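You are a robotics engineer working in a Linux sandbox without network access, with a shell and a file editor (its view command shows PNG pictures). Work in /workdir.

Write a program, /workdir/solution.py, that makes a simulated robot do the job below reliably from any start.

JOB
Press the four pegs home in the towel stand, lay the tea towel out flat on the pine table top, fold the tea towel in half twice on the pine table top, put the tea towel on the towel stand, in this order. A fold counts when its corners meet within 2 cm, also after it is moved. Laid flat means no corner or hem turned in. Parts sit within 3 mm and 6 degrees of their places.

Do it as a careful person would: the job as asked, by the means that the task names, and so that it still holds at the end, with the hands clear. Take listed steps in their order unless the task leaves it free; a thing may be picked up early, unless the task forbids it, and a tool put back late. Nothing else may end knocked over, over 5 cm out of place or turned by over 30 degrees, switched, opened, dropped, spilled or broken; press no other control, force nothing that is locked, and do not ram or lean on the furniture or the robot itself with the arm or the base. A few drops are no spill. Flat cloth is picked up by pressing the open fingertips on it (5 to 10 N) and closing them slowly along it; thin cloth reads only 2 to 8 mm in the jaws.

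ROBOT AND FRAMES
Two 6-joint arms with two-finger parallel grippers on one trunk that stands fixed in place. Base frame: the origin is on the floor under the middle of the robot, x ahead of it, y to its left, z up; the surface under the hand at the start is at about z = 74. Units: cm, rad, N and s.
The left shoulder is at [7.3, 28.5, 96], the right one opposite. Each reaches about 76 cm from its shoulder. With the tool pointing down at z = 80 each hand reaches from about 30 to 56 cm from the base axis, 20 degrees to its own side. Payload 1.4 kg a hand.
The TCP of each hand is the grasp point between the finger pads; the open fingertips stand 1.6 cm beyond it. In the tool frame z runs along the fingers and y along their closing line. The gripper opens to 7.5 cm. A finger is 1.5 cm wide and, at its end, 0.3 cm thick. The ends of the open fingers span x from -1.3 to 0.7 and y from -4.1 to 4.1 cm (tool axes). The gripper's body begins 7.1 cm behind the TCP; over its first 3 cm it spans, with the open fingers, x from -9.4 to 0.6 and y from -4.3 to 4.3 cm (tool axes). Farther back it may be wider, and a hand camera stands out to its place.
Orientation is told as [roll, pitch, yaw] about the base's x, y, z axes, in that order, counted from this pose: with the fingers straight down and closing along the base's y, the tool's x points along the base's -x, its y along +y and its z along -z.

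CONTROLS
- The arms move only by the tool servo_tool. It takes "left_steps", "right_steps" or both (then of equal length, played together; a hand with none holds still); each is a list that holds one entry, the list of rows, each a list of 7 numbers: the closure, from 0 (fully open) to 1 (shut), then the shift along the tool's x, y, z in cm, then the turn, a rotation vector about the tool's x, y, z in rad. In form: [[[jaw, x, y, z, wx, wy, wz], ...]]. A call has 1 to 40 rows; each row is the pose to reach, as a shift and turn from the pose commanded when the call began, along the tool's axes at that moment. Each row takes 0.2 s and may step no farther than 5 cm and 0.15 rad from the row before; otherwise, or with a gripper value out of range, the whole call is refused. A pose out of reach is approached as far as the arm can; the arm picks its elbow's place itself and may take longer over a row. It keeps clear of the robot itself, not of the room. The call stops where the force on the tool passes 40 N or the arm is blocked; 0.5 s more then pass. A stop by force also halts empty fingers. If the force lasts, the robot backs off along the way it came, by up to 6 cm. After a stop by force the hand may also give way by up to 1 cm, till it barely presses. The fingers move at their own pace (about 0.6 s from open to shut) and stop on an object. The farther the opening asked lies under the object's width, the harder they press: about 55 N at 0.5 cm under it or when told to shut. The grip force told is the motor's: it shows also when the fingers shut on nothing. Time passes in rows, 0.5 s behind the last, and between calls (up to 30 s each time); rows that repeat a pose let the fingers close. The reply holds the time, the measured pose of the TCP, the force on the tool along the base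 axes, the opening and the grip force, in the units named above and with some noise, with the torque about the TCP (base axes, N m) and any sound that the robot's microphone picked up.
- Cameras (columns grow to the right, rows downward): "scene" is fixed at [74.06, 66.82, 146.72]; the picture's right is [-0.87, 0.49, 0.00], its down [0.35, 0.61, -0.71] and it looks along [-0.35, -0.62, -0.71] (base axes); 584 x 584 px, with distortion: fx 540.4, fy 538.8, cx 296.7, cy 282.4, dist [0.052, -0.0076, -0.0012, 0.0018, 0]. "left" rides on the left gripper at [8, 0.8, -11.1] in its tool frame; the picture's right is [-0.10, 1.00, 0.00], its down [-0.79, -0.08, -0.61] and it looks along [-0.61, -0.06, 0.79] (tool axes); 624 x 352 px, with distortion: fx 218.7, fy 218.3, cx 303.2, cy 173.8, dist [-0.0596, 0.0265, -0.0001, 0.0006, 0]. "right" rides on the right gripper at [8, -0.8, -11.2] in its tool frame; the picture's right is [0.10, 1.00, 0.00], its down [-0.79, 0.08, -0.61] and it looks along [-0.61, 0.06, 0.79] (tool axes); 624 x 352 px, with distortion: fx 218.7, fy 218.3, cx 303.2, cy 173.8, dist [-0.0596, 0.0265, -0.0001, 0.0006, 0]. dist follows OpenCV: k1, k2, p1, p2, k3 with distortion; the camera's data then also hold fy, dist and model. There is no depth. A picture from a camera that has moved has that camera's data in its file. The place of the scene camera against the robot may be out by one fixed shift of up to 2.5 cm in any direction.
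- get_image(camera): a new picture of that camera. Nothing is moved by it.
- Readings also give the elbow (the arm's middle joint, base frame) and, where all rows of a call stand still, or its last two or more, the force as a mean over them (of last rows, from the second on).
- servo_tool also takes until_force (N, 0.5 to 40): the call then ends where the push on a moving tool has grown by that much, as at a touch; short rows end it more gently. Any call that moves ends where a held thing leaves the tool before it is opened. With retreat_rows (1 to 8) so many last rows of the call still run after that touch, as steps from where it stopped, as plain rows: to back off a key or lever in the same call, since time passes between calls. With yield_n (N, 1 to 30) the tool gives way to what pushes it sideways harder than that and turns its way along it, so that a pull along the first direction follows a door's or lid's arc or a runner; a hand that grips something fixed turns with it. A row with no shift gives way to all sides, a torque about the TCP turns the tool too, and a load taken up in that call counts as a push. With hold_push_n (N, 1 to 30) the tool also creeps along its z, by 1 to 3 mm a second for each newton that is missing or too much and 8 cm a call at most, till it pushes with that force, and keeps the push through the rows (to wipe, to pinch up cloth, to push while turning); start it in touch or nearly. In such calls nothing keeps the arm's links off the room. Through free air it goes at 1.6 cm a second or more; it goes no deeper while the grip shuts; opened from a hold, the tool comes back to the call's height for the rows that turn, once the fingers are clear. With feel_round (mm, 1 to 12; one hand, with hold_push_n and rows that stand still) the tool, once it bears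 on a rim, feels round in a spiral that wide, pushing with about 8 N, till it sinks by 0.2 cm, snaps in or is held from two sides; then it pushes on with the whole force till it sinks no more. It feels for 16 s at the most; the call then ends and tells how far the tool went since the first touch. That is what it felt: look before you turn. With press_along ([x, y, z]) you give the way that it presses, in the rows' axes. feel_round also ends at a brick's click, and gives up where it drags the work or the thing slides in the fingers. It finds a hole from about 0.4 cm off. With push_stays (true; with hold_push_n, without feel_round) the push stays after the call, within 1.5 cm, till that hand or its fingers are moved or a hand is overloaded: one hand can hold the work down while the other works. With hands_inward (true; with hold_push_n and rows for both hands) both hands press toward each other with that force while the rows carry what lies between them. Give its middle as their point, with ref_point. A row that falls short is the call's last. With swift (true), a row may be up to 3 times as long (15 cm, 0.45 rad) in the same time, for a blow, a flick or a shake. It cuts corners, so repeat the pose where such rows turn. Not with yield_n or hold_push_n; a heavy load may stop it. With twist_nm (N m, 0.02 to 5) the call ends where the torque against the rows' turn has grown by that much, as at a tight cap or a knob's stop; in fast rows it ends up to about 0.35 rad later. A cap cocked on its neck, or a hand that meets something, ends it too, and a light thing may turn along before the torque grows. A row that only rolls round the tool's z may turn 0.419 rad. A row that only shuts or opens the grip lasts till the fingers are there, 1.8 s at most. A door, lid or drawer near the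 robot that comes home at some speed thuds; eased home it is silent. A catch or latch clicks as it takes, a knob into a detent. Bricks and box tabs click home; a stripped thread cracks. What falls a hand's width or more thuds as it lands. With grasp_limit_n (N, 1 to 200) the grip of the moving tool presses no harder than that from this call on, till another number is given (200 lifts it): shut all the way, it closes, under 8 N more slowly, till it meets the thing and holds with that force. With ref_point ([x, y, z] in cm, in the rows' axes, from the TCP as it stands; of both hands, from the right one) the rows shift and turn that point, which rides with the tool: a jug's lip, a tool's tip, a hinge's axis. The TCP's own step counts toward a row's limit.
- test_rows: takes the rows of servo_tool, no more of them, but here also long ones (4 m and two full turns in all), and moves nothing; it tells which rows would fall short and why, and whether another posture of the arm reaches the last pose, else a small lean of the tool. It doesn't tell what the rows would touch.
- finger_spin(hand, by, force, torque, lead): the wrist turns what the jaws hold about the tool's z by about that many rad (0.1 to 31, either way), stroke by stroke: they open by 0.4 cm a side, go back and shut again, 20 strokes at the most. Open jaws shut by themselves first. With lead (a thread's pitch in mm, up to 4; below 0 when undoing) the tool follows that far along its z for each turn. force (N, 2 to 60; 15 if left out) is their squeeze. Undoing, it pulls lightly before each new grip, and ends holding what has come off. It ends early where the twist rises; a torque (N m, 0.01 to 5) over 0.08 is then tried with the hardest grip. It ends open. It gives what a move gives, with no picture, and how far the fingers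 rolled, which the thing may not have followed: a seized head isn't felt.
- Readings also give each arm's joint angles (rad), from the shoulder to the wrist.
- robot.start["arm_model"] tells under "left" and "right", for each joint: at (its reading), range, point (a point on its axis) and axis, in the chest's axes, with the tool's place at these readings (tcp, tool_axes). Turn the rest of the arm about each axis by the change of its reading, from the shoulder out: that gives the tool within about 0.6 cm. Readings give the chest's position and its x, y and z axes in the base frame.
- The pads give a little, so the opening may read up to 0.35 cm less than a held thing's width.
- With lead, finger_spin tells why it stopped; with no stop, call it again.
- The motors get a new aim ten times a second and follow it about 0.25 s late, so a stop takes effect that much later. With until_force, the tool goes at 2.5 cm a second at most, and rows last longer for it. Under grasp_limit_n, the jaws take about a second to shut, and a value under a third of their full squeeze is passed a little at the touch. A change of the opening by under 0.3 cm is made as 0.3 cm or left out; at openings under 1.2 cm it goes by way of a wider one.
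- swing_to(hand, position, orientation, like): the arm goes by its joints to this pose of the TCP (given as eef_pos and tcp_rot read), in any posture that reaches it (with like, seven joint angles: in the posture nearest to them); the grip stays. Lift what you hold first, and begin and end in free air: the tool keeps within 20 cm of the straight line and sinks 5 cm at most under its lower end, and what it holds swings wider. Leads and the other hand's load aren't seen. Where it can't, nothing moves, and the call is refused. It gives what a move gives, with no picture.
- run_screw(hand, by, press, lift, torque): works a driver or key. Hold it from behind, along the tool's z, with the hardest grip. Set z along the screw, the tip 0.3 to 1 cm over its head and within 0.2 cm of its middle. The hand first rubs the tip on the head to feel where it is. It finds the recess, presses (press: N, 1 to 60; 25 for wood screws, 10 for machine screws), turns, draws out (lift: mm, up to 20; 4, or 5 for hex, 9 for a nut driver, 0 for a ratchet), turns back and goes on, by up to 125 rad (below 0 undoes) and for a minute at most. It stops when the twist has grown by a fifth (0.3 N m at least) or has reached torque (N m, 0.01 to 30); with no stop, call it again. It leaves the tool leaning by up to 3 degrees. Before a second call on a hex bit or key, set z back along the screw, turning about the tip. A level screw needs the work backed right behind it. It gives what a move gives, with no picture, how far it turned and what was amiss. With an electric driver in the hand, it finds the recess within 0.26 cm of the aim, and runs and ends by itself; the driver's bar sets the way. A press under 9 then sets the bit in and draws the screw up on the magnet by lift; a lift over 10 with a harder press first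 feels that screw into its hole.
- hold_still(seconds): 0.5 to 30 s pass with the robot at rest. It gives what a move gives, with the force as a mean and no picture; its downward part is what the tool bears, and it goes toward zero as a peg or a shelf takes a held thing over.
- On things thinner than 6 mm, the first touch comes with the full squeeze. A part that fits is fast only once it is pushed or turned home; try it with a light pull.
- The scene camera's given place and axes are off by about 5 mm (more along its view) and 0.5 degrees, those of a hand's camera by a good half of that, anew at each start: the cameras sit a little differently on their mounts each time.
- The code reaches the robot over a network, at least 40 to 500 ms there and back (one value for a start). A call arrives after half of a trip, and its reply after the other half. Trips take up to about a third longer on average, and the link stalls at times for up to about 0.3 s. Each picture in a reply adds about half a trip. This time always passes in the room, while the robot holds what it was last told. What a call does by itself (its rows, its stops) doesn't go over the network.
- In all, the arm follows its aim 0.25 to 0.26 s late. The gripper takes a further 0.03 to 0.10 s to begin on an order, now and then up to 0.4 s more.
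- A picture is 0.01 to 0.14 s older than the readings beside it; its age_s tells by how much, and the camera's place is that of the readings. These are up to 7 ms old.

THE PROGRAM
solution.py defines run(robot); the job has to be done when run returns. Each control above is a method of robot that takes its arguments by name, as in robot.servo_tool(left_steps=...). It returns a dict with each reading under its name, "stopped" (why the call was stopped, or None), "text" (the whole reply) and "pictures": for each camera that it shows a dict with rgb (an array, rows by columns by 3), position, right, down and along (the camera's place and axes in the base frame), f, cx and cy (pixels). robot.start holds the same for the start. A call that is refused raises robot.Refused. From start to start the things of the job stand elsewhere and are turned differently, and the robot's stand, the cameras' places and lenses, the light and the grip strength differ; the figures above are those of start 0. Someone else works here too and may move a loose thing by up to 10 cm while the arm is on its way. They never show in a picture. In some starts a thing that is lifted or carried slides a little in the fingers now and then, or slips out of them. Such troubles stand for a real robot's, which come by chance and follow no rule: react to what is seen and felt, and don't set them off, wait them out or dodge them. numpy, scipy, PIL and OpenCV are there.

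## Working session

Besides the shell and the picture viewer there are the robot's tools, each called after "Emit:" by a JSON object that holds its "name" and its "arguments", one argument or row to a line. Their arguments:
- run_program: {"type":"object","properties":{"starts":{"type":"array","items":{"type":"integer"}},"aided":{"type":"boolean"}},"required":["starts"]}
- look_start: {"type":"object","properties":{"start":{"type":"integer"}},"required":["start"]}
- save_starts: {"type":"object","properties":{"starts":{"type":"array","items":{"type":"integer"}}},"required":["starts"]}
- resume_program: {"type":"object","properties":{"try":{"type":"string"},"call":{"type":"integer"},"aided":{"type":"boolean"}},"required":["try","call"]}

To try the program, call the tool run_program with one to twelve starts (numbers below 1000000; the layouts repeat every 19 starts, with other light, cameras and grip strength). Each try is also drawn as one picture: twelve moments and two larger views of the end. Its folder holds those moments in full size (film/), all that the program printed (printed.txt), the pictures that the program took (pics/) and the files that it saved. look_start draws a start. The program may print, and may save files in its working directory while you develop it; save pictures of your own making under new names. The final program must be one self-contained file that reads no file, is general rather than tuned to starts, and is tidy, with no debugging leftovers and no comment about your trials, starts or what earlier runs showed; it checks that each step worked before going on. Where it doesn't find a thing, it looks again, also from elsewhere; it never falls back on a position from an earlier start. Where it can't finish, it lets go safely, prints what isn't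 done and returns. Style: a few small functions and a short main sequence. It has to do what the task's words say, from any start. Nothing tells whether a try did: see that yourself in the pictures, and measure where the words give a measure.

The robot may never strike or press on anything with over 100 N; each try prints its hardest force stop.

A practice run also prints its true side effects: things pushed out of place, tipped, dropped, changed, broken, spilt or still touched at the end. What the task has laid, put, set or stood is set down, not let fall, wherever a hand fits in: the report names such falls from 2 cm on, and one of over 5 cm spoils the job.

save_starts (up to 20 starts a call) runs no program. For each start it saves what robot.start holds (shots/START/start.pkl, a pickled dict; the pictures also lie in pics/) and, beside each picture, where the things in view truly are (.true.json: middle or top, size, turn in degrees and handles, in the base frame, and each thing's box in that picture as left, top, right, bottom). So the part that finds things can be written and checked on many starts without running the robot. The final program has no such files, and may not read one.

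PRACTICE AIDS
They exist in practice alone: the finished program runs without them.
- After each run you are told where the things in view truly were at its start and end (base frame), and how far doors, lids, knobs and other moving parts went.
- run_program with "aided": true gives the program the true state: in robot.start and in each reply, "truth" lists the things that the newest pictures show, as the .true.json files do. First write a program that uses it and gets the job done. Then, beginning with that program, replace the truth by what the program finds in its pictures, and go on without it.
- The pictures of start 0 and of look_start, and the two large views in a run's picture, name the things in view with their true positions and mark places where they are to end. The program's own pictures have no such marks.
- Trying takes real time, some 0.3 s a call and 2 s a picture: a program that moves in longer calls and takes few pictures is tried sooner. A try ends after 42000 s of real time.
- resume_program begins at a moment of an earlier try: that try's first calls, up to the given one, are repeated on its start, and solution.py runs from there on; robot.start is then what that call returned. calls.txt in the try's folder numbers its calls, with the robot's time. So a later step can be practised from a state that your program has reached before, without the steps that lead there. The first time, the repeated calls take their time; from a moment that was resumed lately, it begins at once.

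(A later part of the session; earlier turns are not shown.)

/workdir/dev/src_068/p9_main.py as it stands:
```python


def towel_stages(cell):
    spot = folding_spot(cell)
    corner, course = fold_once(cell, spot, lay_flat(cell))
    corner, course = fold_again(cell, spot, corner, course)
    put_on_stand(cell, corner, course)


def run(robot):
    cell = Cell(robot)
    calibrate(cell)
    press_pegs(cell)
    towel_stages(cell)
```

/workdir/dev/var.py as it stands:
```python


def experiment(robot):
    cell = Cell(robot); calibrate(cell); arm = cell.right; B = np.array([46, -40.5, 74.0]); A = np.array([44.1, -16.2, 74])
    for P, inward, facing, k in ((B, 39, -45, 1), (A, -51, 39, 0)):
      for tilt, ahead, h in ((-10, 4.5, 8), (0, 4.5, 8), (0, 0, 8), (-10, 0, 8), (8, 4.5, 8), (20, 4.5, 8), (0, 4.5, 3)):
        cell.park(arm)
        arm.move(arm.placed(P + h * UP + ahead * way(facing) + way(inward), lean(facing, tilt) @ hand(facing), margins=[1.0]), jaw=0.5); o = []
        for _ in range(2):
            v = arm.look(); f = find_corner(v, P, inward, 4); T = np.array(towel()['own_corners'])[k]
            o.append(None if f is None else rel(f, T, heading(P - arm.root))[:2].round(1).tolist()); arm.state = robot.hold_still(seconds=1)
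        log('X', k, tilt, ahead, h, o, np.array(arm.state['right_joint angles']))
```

```bash
cd /workdir; ls; wc -l src/*.py; cat dev/c.sh; cat build.sh
```

```text
__pycache__
build.sh
dev
pics
runs
shots
solution.py
src
start0
view
   79 src/p1_base.py
   93 src/p2_view.py
  114 src/p3_find.py
   74 src/p4_cloth.py
  191 src/p5_arm.py
   91 src/p6_cell.py
  185 src/p7_pegs.py
  389 src/p8_towel.py
   15 src/p9_main.py
 1231 total
#!/bin/bash
# c.sh ["experiment body"]: build src + diagnostics (+ resume experiment)
cd /workdir
if [ -n "$1" ]; then sed -n '1,/^    return cell/p' dev/clib.py > dev/var.py; printf 'def experiment(robot):\n    %s\n' "$1" >> dev/var.py; ./build.sh dev/spy.py dev/var.py; else ./build.sh dev/spy.py; fi
#!/bin/bash
cd /workdir; cat src/p*.py dev/debug.py "$@" > solution.py; python3 -m py_compile solution.py; date
```

```bash
cd /workdir; cat src/p8_towel.py src/p9_main.py
```

```text
# ---------------------------------------------------------------- taking and leaving cloth

def holds_cloth(arm):
    return 0.02 < arm.width() < 0.9


def check_held(*arms):
    if not all(map(holds_cloth, arms)):
        raise Trouble("the towel slipped out of the fingers")


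def sight_corner(arm, guess, inward, facing):
    """Looks from straight above for the corner near guess. Gives its tip."""
    for height, ahead, aside in ((8, 4.5, 0), (10, 2, 2), (10, 2, -3), (12, 7, 0)):
        tip = guess + height * UP + ahead * way(facing) + (1 + aside) * way(inward)
        arm.move(arm.placed(tip, lean(facing, -10) @ hand(facing), margins=[1.0]), jaw=0.5)
        found = find_corner(arm.look(), guess, inward, 4 + abs(aside))
        if found is not None:
            return found
    raise Trouble("a corner of the towel is not to be seen")


def pinch_pose(arm, edge, inward, facing, inset, gap=0.8):
    """One fingertip on the table just outside the cloth's edge, the other on the cloth; and the jaw for that."""
    middle = at(edge, TABLE) + (inset - gap) / 2 * way(inward)
    for tilt in sorted(range(-20, 42, 2), key=abs):
        turn = lean(inward, 3) @ lean(facing, tilt) @ hand(facing)
        point = middle - FINGER * turn[:, 2] - np.interp(tilt, [-8, 0, 8], [-0.3, 0.17, 0.65]) * turn[:, 0]
        if arm.reaches(point, turn) and arm.reaches(point + 3 * UP, turn):
            return point, turn, 1 - (inset + gap) / OPENING
    raise Trouble("a corner of the towel is out of reach")


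def close_slowly(arm, pose):
    play({arm: [pose] * 6}, {arm: np.linspace(arm.jaw, 1, 6)[1:]})


def press_down(arm, point, turn, jaw):
    """Presses the fingertips on what lies at this pose. Gives the point aimed at."""
    arm.move(*((point + h * UP, turn) for h in (6, 2.5, 1.5)), jaw=jaw)
    point = point - 0.6 * at(arm.pose()[0] - point, 0)
    arm.move((point + 0.7 * UP, turn), arm.pressing(point - 0.3 * UP, turn, 8), step=1.5)
    return point


def pinch(arm, point, turn, jaw):
    """Presses the open fingertips down, closes them along the cloth and lifts it a little."""
    point = press_down(arm, point, turn, jaw)
    close_slowly(arm, arm.goal())
    arm.move((point + 2 * UP, turn), step=2, jaw=1.0)
    return holds_cloth(arm) and arm.width() > 0.075


def pinch_corner(arm, guess, inward, facing, bite=2.6):
    for inset in bite + np.array([0, 0.2, 0.5, 0.2]):
        corner = sight_corner(arm, guess, inward, facing)
        play = GEAR_PLAY * np.sin(np.radians(facing - heading(corner - arm.root))) ** 2 * way(facing)
        if pinch(arm, *pinch_pose(arm, corner - play, inward, facing, inset)):
            return
    raise Trouble("the towel could not be pinched up")


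def settle(tips, axes=(1, 1, 1), steps=4):
    """Pushes the commands on until the fingertips, which the joints' friction holds back, are at their places."""
    for _ in range(steps):
        misses = {arm: (tip - arm.tip()) * axes for arm, tip in tips.items()}
        misses = {arm: miss * min(1, 0.8 / norm(miss)) for arm, miss in misses.items() if norm(miss) > 0.25}
        if misses:
            together({arm: (arm.goal()[0] + miss, arm.goal()[1]) for arm, miss in misses.items()})


def slide(arm, start, vector, facing, jaw):
    """Presses the fingertips on the cloth at start and draws all that lies under them along by vector."""
    point, turn = arm.placed(start, hand(facing))
    arm.move((point + 8 * UP, turn), (point + 1.4 * UP, turn), jaw=jaw, step=2.5)
    arm.move(arm.pressing(point, turn, 5), step=0.8)
    end = arm.tip() + vector + max(0.7 - 0.2 * norm(vector), 0) * unit(vector)
    arm.move(arm.pressing(point + vector + unit(vector), turn, 5), step=0.8)
    settle({arm: end}, (1, 1, 0))
    arm.move((arm.pose()[0] + 6 * UP, turn), step=2)


def iron(arm, places, facing, jaw):
    """Presses the cloth flat at these places."""
    for place in places:
        point, turn = arm.placed(place, hand(facing))
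        arm.move((press_down(arm, point, turn, jaw) + 5 * UP, turn), step=2)


def iron_corner(arm, corner, inward, facing):
    corner = sight_corner(arm, corner, inward, facing)
    iron(arm, [corner + inset * way(inward) + 0.3 * UP for inset in (4.0, 2.8)], facing, 0.8)


def scoop(arm, lip, inward, side):
    """Brings the lower finger up under the cloth that juts out at lip and closes, so that no layer is pushed in.

    Gives the place on the cloth up to which the fingertips reach."""
    def lower_finger(out, up, jaw=0.0):
        across = np.cos(np.radians(tilt)) * way(inward) + np.sin(np.radians(tilt)) * UP
        return lip - out * way(inward) + up * UP + (1 - jaw) * OPENING / 2 * across

    for tilt in range(37, 10, -3):
        turn, start = lean(inward, tilt) @ hand(inward + side), OVERHANG + 1.2 - 2.4 * np.tan(np.radians(tilt))
        path = [tip_at(lower_finger(*place), turn) for place in ((4.5, 3), (4.5, 0), (start + 1.6, -2.4))]
        if arm.can_take(*((point - 0.9 * way(inward) - 0.4 * UP, turn) for point, _ in path)):
            break
    arm.move(*path, jaw=0.0, step=1.5)
    for share in (0, 0.35, 0.7, 1):
        arm.jaw = 0.45 * share
        settle({arm: lower_finger(start + share * (0.3 - start), 2.7 * share - 2.4, arm.jaw)}, steps=5)
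    reached, (point, turn) = arm.tip() - lower_finger(0, 0, arm.jaw) + lip, arm.goal()
    play({arm: [(point + 0.3 * k * UP, turn) for k in range(1, 7)]}, {arm: np.linspace(arm.jaw, 1, 6)[1:]})
    arm.grip(1.0)
    check_held(arm)
    return at(reached, TABLE)


def grip_at_edge(arm, edge, corner, course, inward, side):
    """Slides a corner out over the table's edge and takes all its layers by their faces.

    Gives the hand's turn and the way from the corner to the fingertips."""
    for attempt in range(4):
        corner = sight_corner(arm, corner, course + 45, inward + side)
        miss = (edge - OVERHANG - corner[0]) * way(0)
        if -0.4 - 0.5 * (attempt > 0) < miss[0] < 0.5 or attempt == 3:
            break
        slide(arm, at(corner, TABLE + 0.5) + 8 * way(course + 45), miss, inward + side, 0.5)
        corner = corner + miss
    lip = at(corner, TABLE) + (edge - corner[0]) / way(course + 45)[0] * way(course + 45)
    depth = at(scoop(arm, lip, inward, side) - corner, 0)
    return arm.goal()[1], depth


def let_go(cell, *arms):
    """Opens a little, and each hand in turn backs off along the corner it held, which lays that down."""
    together({arm: arm.goal() for arm in arms}, jaw=0.72)
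    for arm in arms:
        point, turn = arm.pose()[0], arm.goal()[1]
        out, upright = unit(at(-turn[:, 1] * np.sign(turn[2, 1]), 0)), hand(heading(-turn[:, 0]))
        tip = point + FINGER * turn[:, 2] + 3 * out
        arm.move(arm.placed(tip + 0.6 * UP, between((tip, turn), (tip, upright), 0.5)[1]),
                 arm.placed(tip + 8 * UP, upright), step=1.5)
        cell.make_way(arm)


def lay_onto(cell, tips, course, heights, corner, following):
    """Brings the held corners back against course and down, with the fingertips to their places, and lets go.

    The right hand takes a last look at the corner under it; the following hands go by that."""
    def places(ahead, height):
        return {arm: at(tip + shift * (arm in following), TABLE + height) + ahead * way(course)
                for arm, (tip, _) in tips.items()}

    def poses(ahead, height):
        return {arm: arm.placed(tip, tips[arm][1], margins=[2.3, 1.0]) for arm, tip in places(ahead, height).items()}

    shift = np.zeros(3)
    together(*map(poses, (4.3, 2, 0.9), heights), step=1.5)
    seen = find_corner(cell.right.look(), corner, course + 45, 3.5)
    shift = shift if seen is None else seen - corner
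    log('close look', seen is not None, shift @ way(course), shift @ way(course + 90))
    together(poses(0.3, 1.6), step=1.5)
    settle(places(0, 1.8))
    check_held(*tips)
    let_go(cell, cell.right, cell.left)


# ---------------------------------------------------------------- the towel

SPREAD_AT, SPREAD_COURSE = np.array([46.0, -18.5, TABLE]), 12
FOLD_COURSE = 70
HEM_HALF = TOWEL_WIDTH / 2 - 1.35
OVERHANG = 2.05
GEAR_PLAY = 0.6
WITHIN_REACH = np.array([41.0, -3.0, TABLE])


def locate_towel(cell, z=TABLE):
    """The towel's corners, anticlockwise from the near left one, and the area it covers."""
    cell.park(cell.left, cell.right)
    views = [cell.scene()]
    for arm, place, tilt in ((cell.right, [46, -24, 103], 40), (cell.right, [36, -30, 98], 10),
                             (cell.left, [38, 22, 101], 20), (None, None, None)):
        found = find_towel(views, z)
        if found is not None:
            return found
        if arm is not None:
            arm.move(arm.placed(np.array(place), lean(0, tilt) @ hand(0)))
            views.append(matched(arm.look(), views[0], z))
            cell.park(arm)
    raise Trouble("the towel is not to be seen")


def course_of(corners):
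    """The heading from the towel's near hem to its far one."""
    return heading(corners[2:].sum(0) - corners[:2].sum(0))


def lies_flat(corners, area):
    sides = norm(corners - np.roll(corners, -1, 0)) - [TOWEL_WIDTH, TOWEL_LENGTH] * 2
    return sides.min() > -2.0 and area > 0.92 * TOWEL_WIDTH * TOWEL_LENGTH


def shake_out(cell):
    """Swings the towel back and forth by its near corners, throws it out and draws it back down on the table."""
    left, right, course = cell.left, cell.right, SPREAD_COURSE

    def held(ahead, height, forward=None):
        if forward is None:
            forward = min(np.interp(ahead, [-10, 28], [58, 88]), np.interp(height, [20, 33, 41], [55, 80, 90]))
        middle, side = SPREAD_AT + ahead * way(course) + height * UP, 12 + 23 * min(height / 20, 1)
        turns = (lean(course, forward) @ lean(course - 90, tilt) @ hand(course - 90) for tilt in (side, 0))
        return {arm: arm.placed(middle + sign * (HEM_HALF - 0.5) * way(course + 90), turn, course, [1.0])
                for arm, sign, turn in zip((left, right), (1, -1), turns)}

    def low(ahead, height, tilt):
        middle = SPREAD_AT + ahead * way(course) + height * UP
        return {arm: arm.placed(middle + sign * HEM_HALF * way(course + 90),
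                                lean(course - sign * 45, tilt) @ hand(course - 90 - sign * 45))
                for arm, sign in ((left, 1), (right, -1))}

    together(held(3, 20, 20), held(0, 44), held(16.3, 44.7), step=3.5, rest=8)
    check_held(left, right)
    swing = [held(*place) for place in ((4.3, 44.7), (-7.7, 44.7), (4.6, 40), (17, 38.8), (29.3, 41.3), (28.9, 35.6),
                                        (26.6, 27.1), (20.6, 18.4), (18.6, 15.4))]
    play({arm: [station[arm] for station in swing] for arm in (left, right)}, swift=True)
    together(held(14, 15.4, 45), low(7, 12, 29), low(2.5, 6, 19), low(0, 1.5, 15), step=3)
    together({arm: arm.goal() for arm in (left, right)}, jaw=0.6)
    together({arm: (arm.goal()[0] + 8 * UP, arm.goal()[1]) for arm in (left, right)}, step=2)


def draw_within_reach(arm, corner, inward):
    """Draws a corner that is too far off to be pinched closer to the arm. Gives its new place."""
    for inset in (3.6, 4.6, 5.6):
        slide(arm, corner + inset * way(inward) + 0.1 * UP, WITHIN_REACH - corner, inward, 1.0)
        with contextlib.suppress(Trouble):
            return sight_corner(arm, WITHIN_REACH, inward, inward - 90)
    raise Trouble("a corner of the towel could not be drawn within reach")


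def take_near_corners(cell, corners):
    """Pinches up the two near corners, with some slack in the hem between them."""
    left, right, course, corner = cell.left, cell.right, course_of(corners), corners[0]
    far_off = norm((corner - left.root)[:2]) > 50
    pinch_corner(right, corners[1], course + 45, course - 45, 2.1)
    hem = at((WITHIN_REACH if far_off else corner) - right.tip(), 0)
    right.shift(max(norm(hem) - TOWEL_WIDTH + 5, 0) * unit(hem), step=2)
    pinch_corner(left, draw_within_reach(left, corner, course - 45) if far_off else corner, course - 45, course - 135)


def lay_flat(cell):
    corners, _ = locate_towel(cell)
    for _ in range(3):
        take_near_corners(cell, corners)
        shake_out(cell)
        iron_corner(cell.left, SPREAD_AT - 2 * way(SPREAD_COURSE) + TOWEL_WIDTH / 2 * way(SPREAD_COURSE + 90),
                    SPREAD_COURSE - 45, SPREAD_COURSE - 135)
        corners, area = locate_towel(cell)
        if lies_flat(corners, area):
            return corners
    raise Trouble("the towel does not lie flat")


def folding_spot(cell):
    """The place on the table's near edge for the towel's corners, with room between the tray and the stand."""
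    for place in ([41, -30], [45, -25], [38, -34]):
        cell.right.move(cell.right.placed(at(place, 97), lean(90, -12) @ hand(90)))
        view = cell.right.look()
        edge, tray = find_edge(view), find_tray(view)
        if edge is not None and tray is not None:
            break
    else:
        raise Trouble("the table's edge and the tray are not to be seen")
    cell.park(cell.right)
    across = way(FOLD_COURSE)
    least = (tray @ across).max() + 4
    most = (square(cell.locate_stand(), BOARD_HALF, TABLE) @ across).min() - TOWEL_LENGTH / 2 - 3.5
    return np.array([edge, (min(max(least, np.array([edge, -7.5, 0]) @ across), most) - edge * across[0]) / across[1], TABLE])


def hem_held(cell, middle, course, ahead, height, forward, askew=0):
    """The poses in which the hands hold the near hem across course, so far ahead of middle and so high."""
    middle, half = middle + ahead * way(course) + height * UP, (HEM_HALF - 1.4) * way(course + 90)
    outward = np.interp(course, [SPREAD_COURSE, FOLD_COURSE], [SPREAD_COURSE, -40])
    return {cell.left: cell.left.placed(middle + half, lean(outward, 0.8 * forward) @ hand(course - 90 - askew)),
            cell.right: cell.right.placed(middle - half - np.interp(height, [15, 36], [0, 1.5]) * UP,
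                                          lean(course, forward) @ hand(course - 90))}


def lift_towel(cell, corners):
    take_near_corners(cell, corners)
    together(hem_held(cell, corners[:2].mean(0), course_of(corners), 4, 20, 20),
             hem_held(cell, SPREAD_AT, FOLD_COURSE - 30, -2, 42, 45), step=2.5)


def fold_once(cell, spot):
    """Trails the hanging towel's lower half on the table from spot on and lays the held corners on its corners."""
    left, right, course = cell.left, cell.right, FOLD_COURSE
    aim = spot - 1.5 * way(course - 90)
    for _ in range(6):
        held = partial(hem_held, cell, aim + TOWEL_WIDTH / 2 * way(course - 90), course)
        together(held(3, 36, 40), held(-5, 42, 40), step=2.5, rest=3)
        together(held(-5, 40.2, 40), held(5, 36.5, 40), held(12.5, 30.5, 40), held(19, 24, 40), held(23.5, 18, 35),
                 held(11.5, 11.5, -3, 14), step=2)
        check_held(left, right)
        near = find_corner(left.look(), spot + way(0), FOLD_COURSE - 45, 7)
        far = None if near is None else find_corner(right.look(), near + TOWEL_WIDTH * way(FOLD_COURSE - 90), 115, 7)
        if far is not None:
            miss, veer = spot - near, FOLD_COURSE - 90 - heading(far - near)
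            if abs(miss[0]) < 1.8 and abs(miss[1]) < 1.8 and abs(veer) < 4 and norm(far - near) > TOWEL_WIDTH - 1.5:
                break
            course += 0.7 * veer
        if near is not None:
            aim = aim + 0.8 * (spot - near)
    else:
        raise Trouble("the towel's lower half does not come to lie straight")
    course = FOLD_COURSE - veer
    lay_onto(cell, {right: (far + 0.9 * way(course + 70), lean(course + 45, 32) @ hand(course - 45)),
                    left: (near + 2.6 * way(course - 37), lean(course - 45, 30) @ hand(course - 140))},
             course, (8, 4.8, 2.6), far, [right])
    iron(left, [near + (TOWEL_LENGTH / 2 - 1.7) * way(course) + d * way(course - 90) + 0.2 * UP for d in (15, 9, 3.2)],
         course - 180, 0.6)
    cell.make_way(left)
    iron_corner(right, near, course - 45, course + 45)
    return near, course - 90


def fold_again(cell, spot, corner, course):
    """Hangs the once folded towel over the table's edge, draws it up again and lays its ends together there."""
    left, right, inward = cell.left, cell.right, 0
    turn, depth = grip_at_edge(right, spot[0], corner, course, inward, 90)
    end = at(right.tip() - depth, TABLE + 0.6) + (TOWEL_LENGTH / 2 - 0.6) * way(course + 90)
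    right.move(tip_at(at(right.tip(), TABLE + 2.2), lean(90, 14) @ turn))
    pinch_corner(left, end, course - 35, course + 55)
    span, course = (left.tip() - right.tip()) @ way(course + 90) + 0.9, FOLD_COURSE - 84
    aim, pull = spot + way(course + 90), 29.5

    def held(ahead, height, skew=0):
        tip = aim + ahead * way(course) + height * UP
        return {right: right.placed(tip, lean(course + 90, 25) @ hand(course + 100), margins=[1.5]),
                left: left.placed(tip + span * way(course + 90) - skew * way(course),
                                  lean(course - 90, 30) @ hand(course + 75))}

    log('span', span)
    for _ in range(5):
        together(held(3, 12), held(1, 24), held(-7.5, 34), step=2.5, rest=3)
        together(held(-7.5, 25), held(0.5, 24), held(9.5, 20, 0.5), held(17.5, 13, 0.8), held(pull - 4, 7, 0.8),
                 held(pull, 5, 0.8), held(pull - 5, 10), held(pull - 11, 13.5), held(pull - 17, 12.5), step=2)
        check_held(left, right)
        corner = find_corner(right.look(), spot, course + 45, 11)
        end = find_corner(left.look(), spot + 0.8 * UP + (TOWEL_LENGTH / 2 - 1) * way(course + 90), course - 45, 11)
        if corner is not None:
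            miss = spot + [1, 0.5, 0] - corner
            if end is not None and miss[0] < 1.7 and abs(miss[1]) < 3:
                break
            aim, pull = aim + 0.8 * miss[1] * way(course + 90), pull + max(miss[0], 0)
    else:
        raise Trouble("the towel's lower half does not come to lie on the table")
    course = heading(end - corner) - 90
    tip = corner + depth + 0.3 * way(inward) - 0.85 * way(course + 90)
    lay_onto(cell, {left: (tip + (span - 0.9) * way(course + 90), lean(course - 35, 25) @ hand(course + 55)),
                    right: (tip, turn)}, course, (10.8, 7.6, 4.2), corner, [left, right])
    iron_corner(left, corner, course + 45, course - 45)
    return corner, course


def put_on_stand(cell, spot, corner, course):
    """The left hand takes all four corners, hangs the towel over the stand and lays it down towards itself."""
    arm, inward = cell.left, min(course + 45, 15)
    stand = cell.locate_stand()
    stand = at(stand, np.clip(stand[2], *heading(at(stand, 0) - 8 * way(0) - arm.root) + np.array([-8, 45])))
    grip_at_edge(arm, spot[0], corner, course, inward, -90)

    def held(place, ahead, height, forward):
        course = place[2]
        return arm.placed(at(place, BOARD + height) + ahead * way(course), lean(course, forward) @ hand(course - 90))

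    start = at(arm.tip(), inward)
    arm.move(held(start, 2, 3, 35), held(start, 6, 10, 20), held(start, 12, 30, 20), step=2.5)
    arm.move(held(stand, 14, 33, 30), held(stand, 15, 27, 30), step=2.5, rest=4)
    check_held(arm)
    arm.move(*(held(stand, *place) for place in (
        (14, 24, 30), (9, 21, 25), (3, 15, 20), (-3, 8, 25), (-6.5, 3.5, 35), (-8, 1.2, 40))), step=2)
    let_go(cell, arm)
    iron_corner(arm, at(stand, BOARD) - 11 * way(stand[2]), stand[2], stand[2] - 90)
    cell.make_way(arm)


def towel_stages(cell):
    spot = folding_spot(cell)
    lift_towel(cell, lay_flat(cell))
    corner, course = fold_once(cell, spot)
    corner, course = fold_again(cell, spot, corner, course)
    put_on_stand(cell, spot, corner, course)


def run(robot):
    cell = Cell(robot)
    calibrate(cell)
    press_pegs(cell)
    towel_stages(cell)
```

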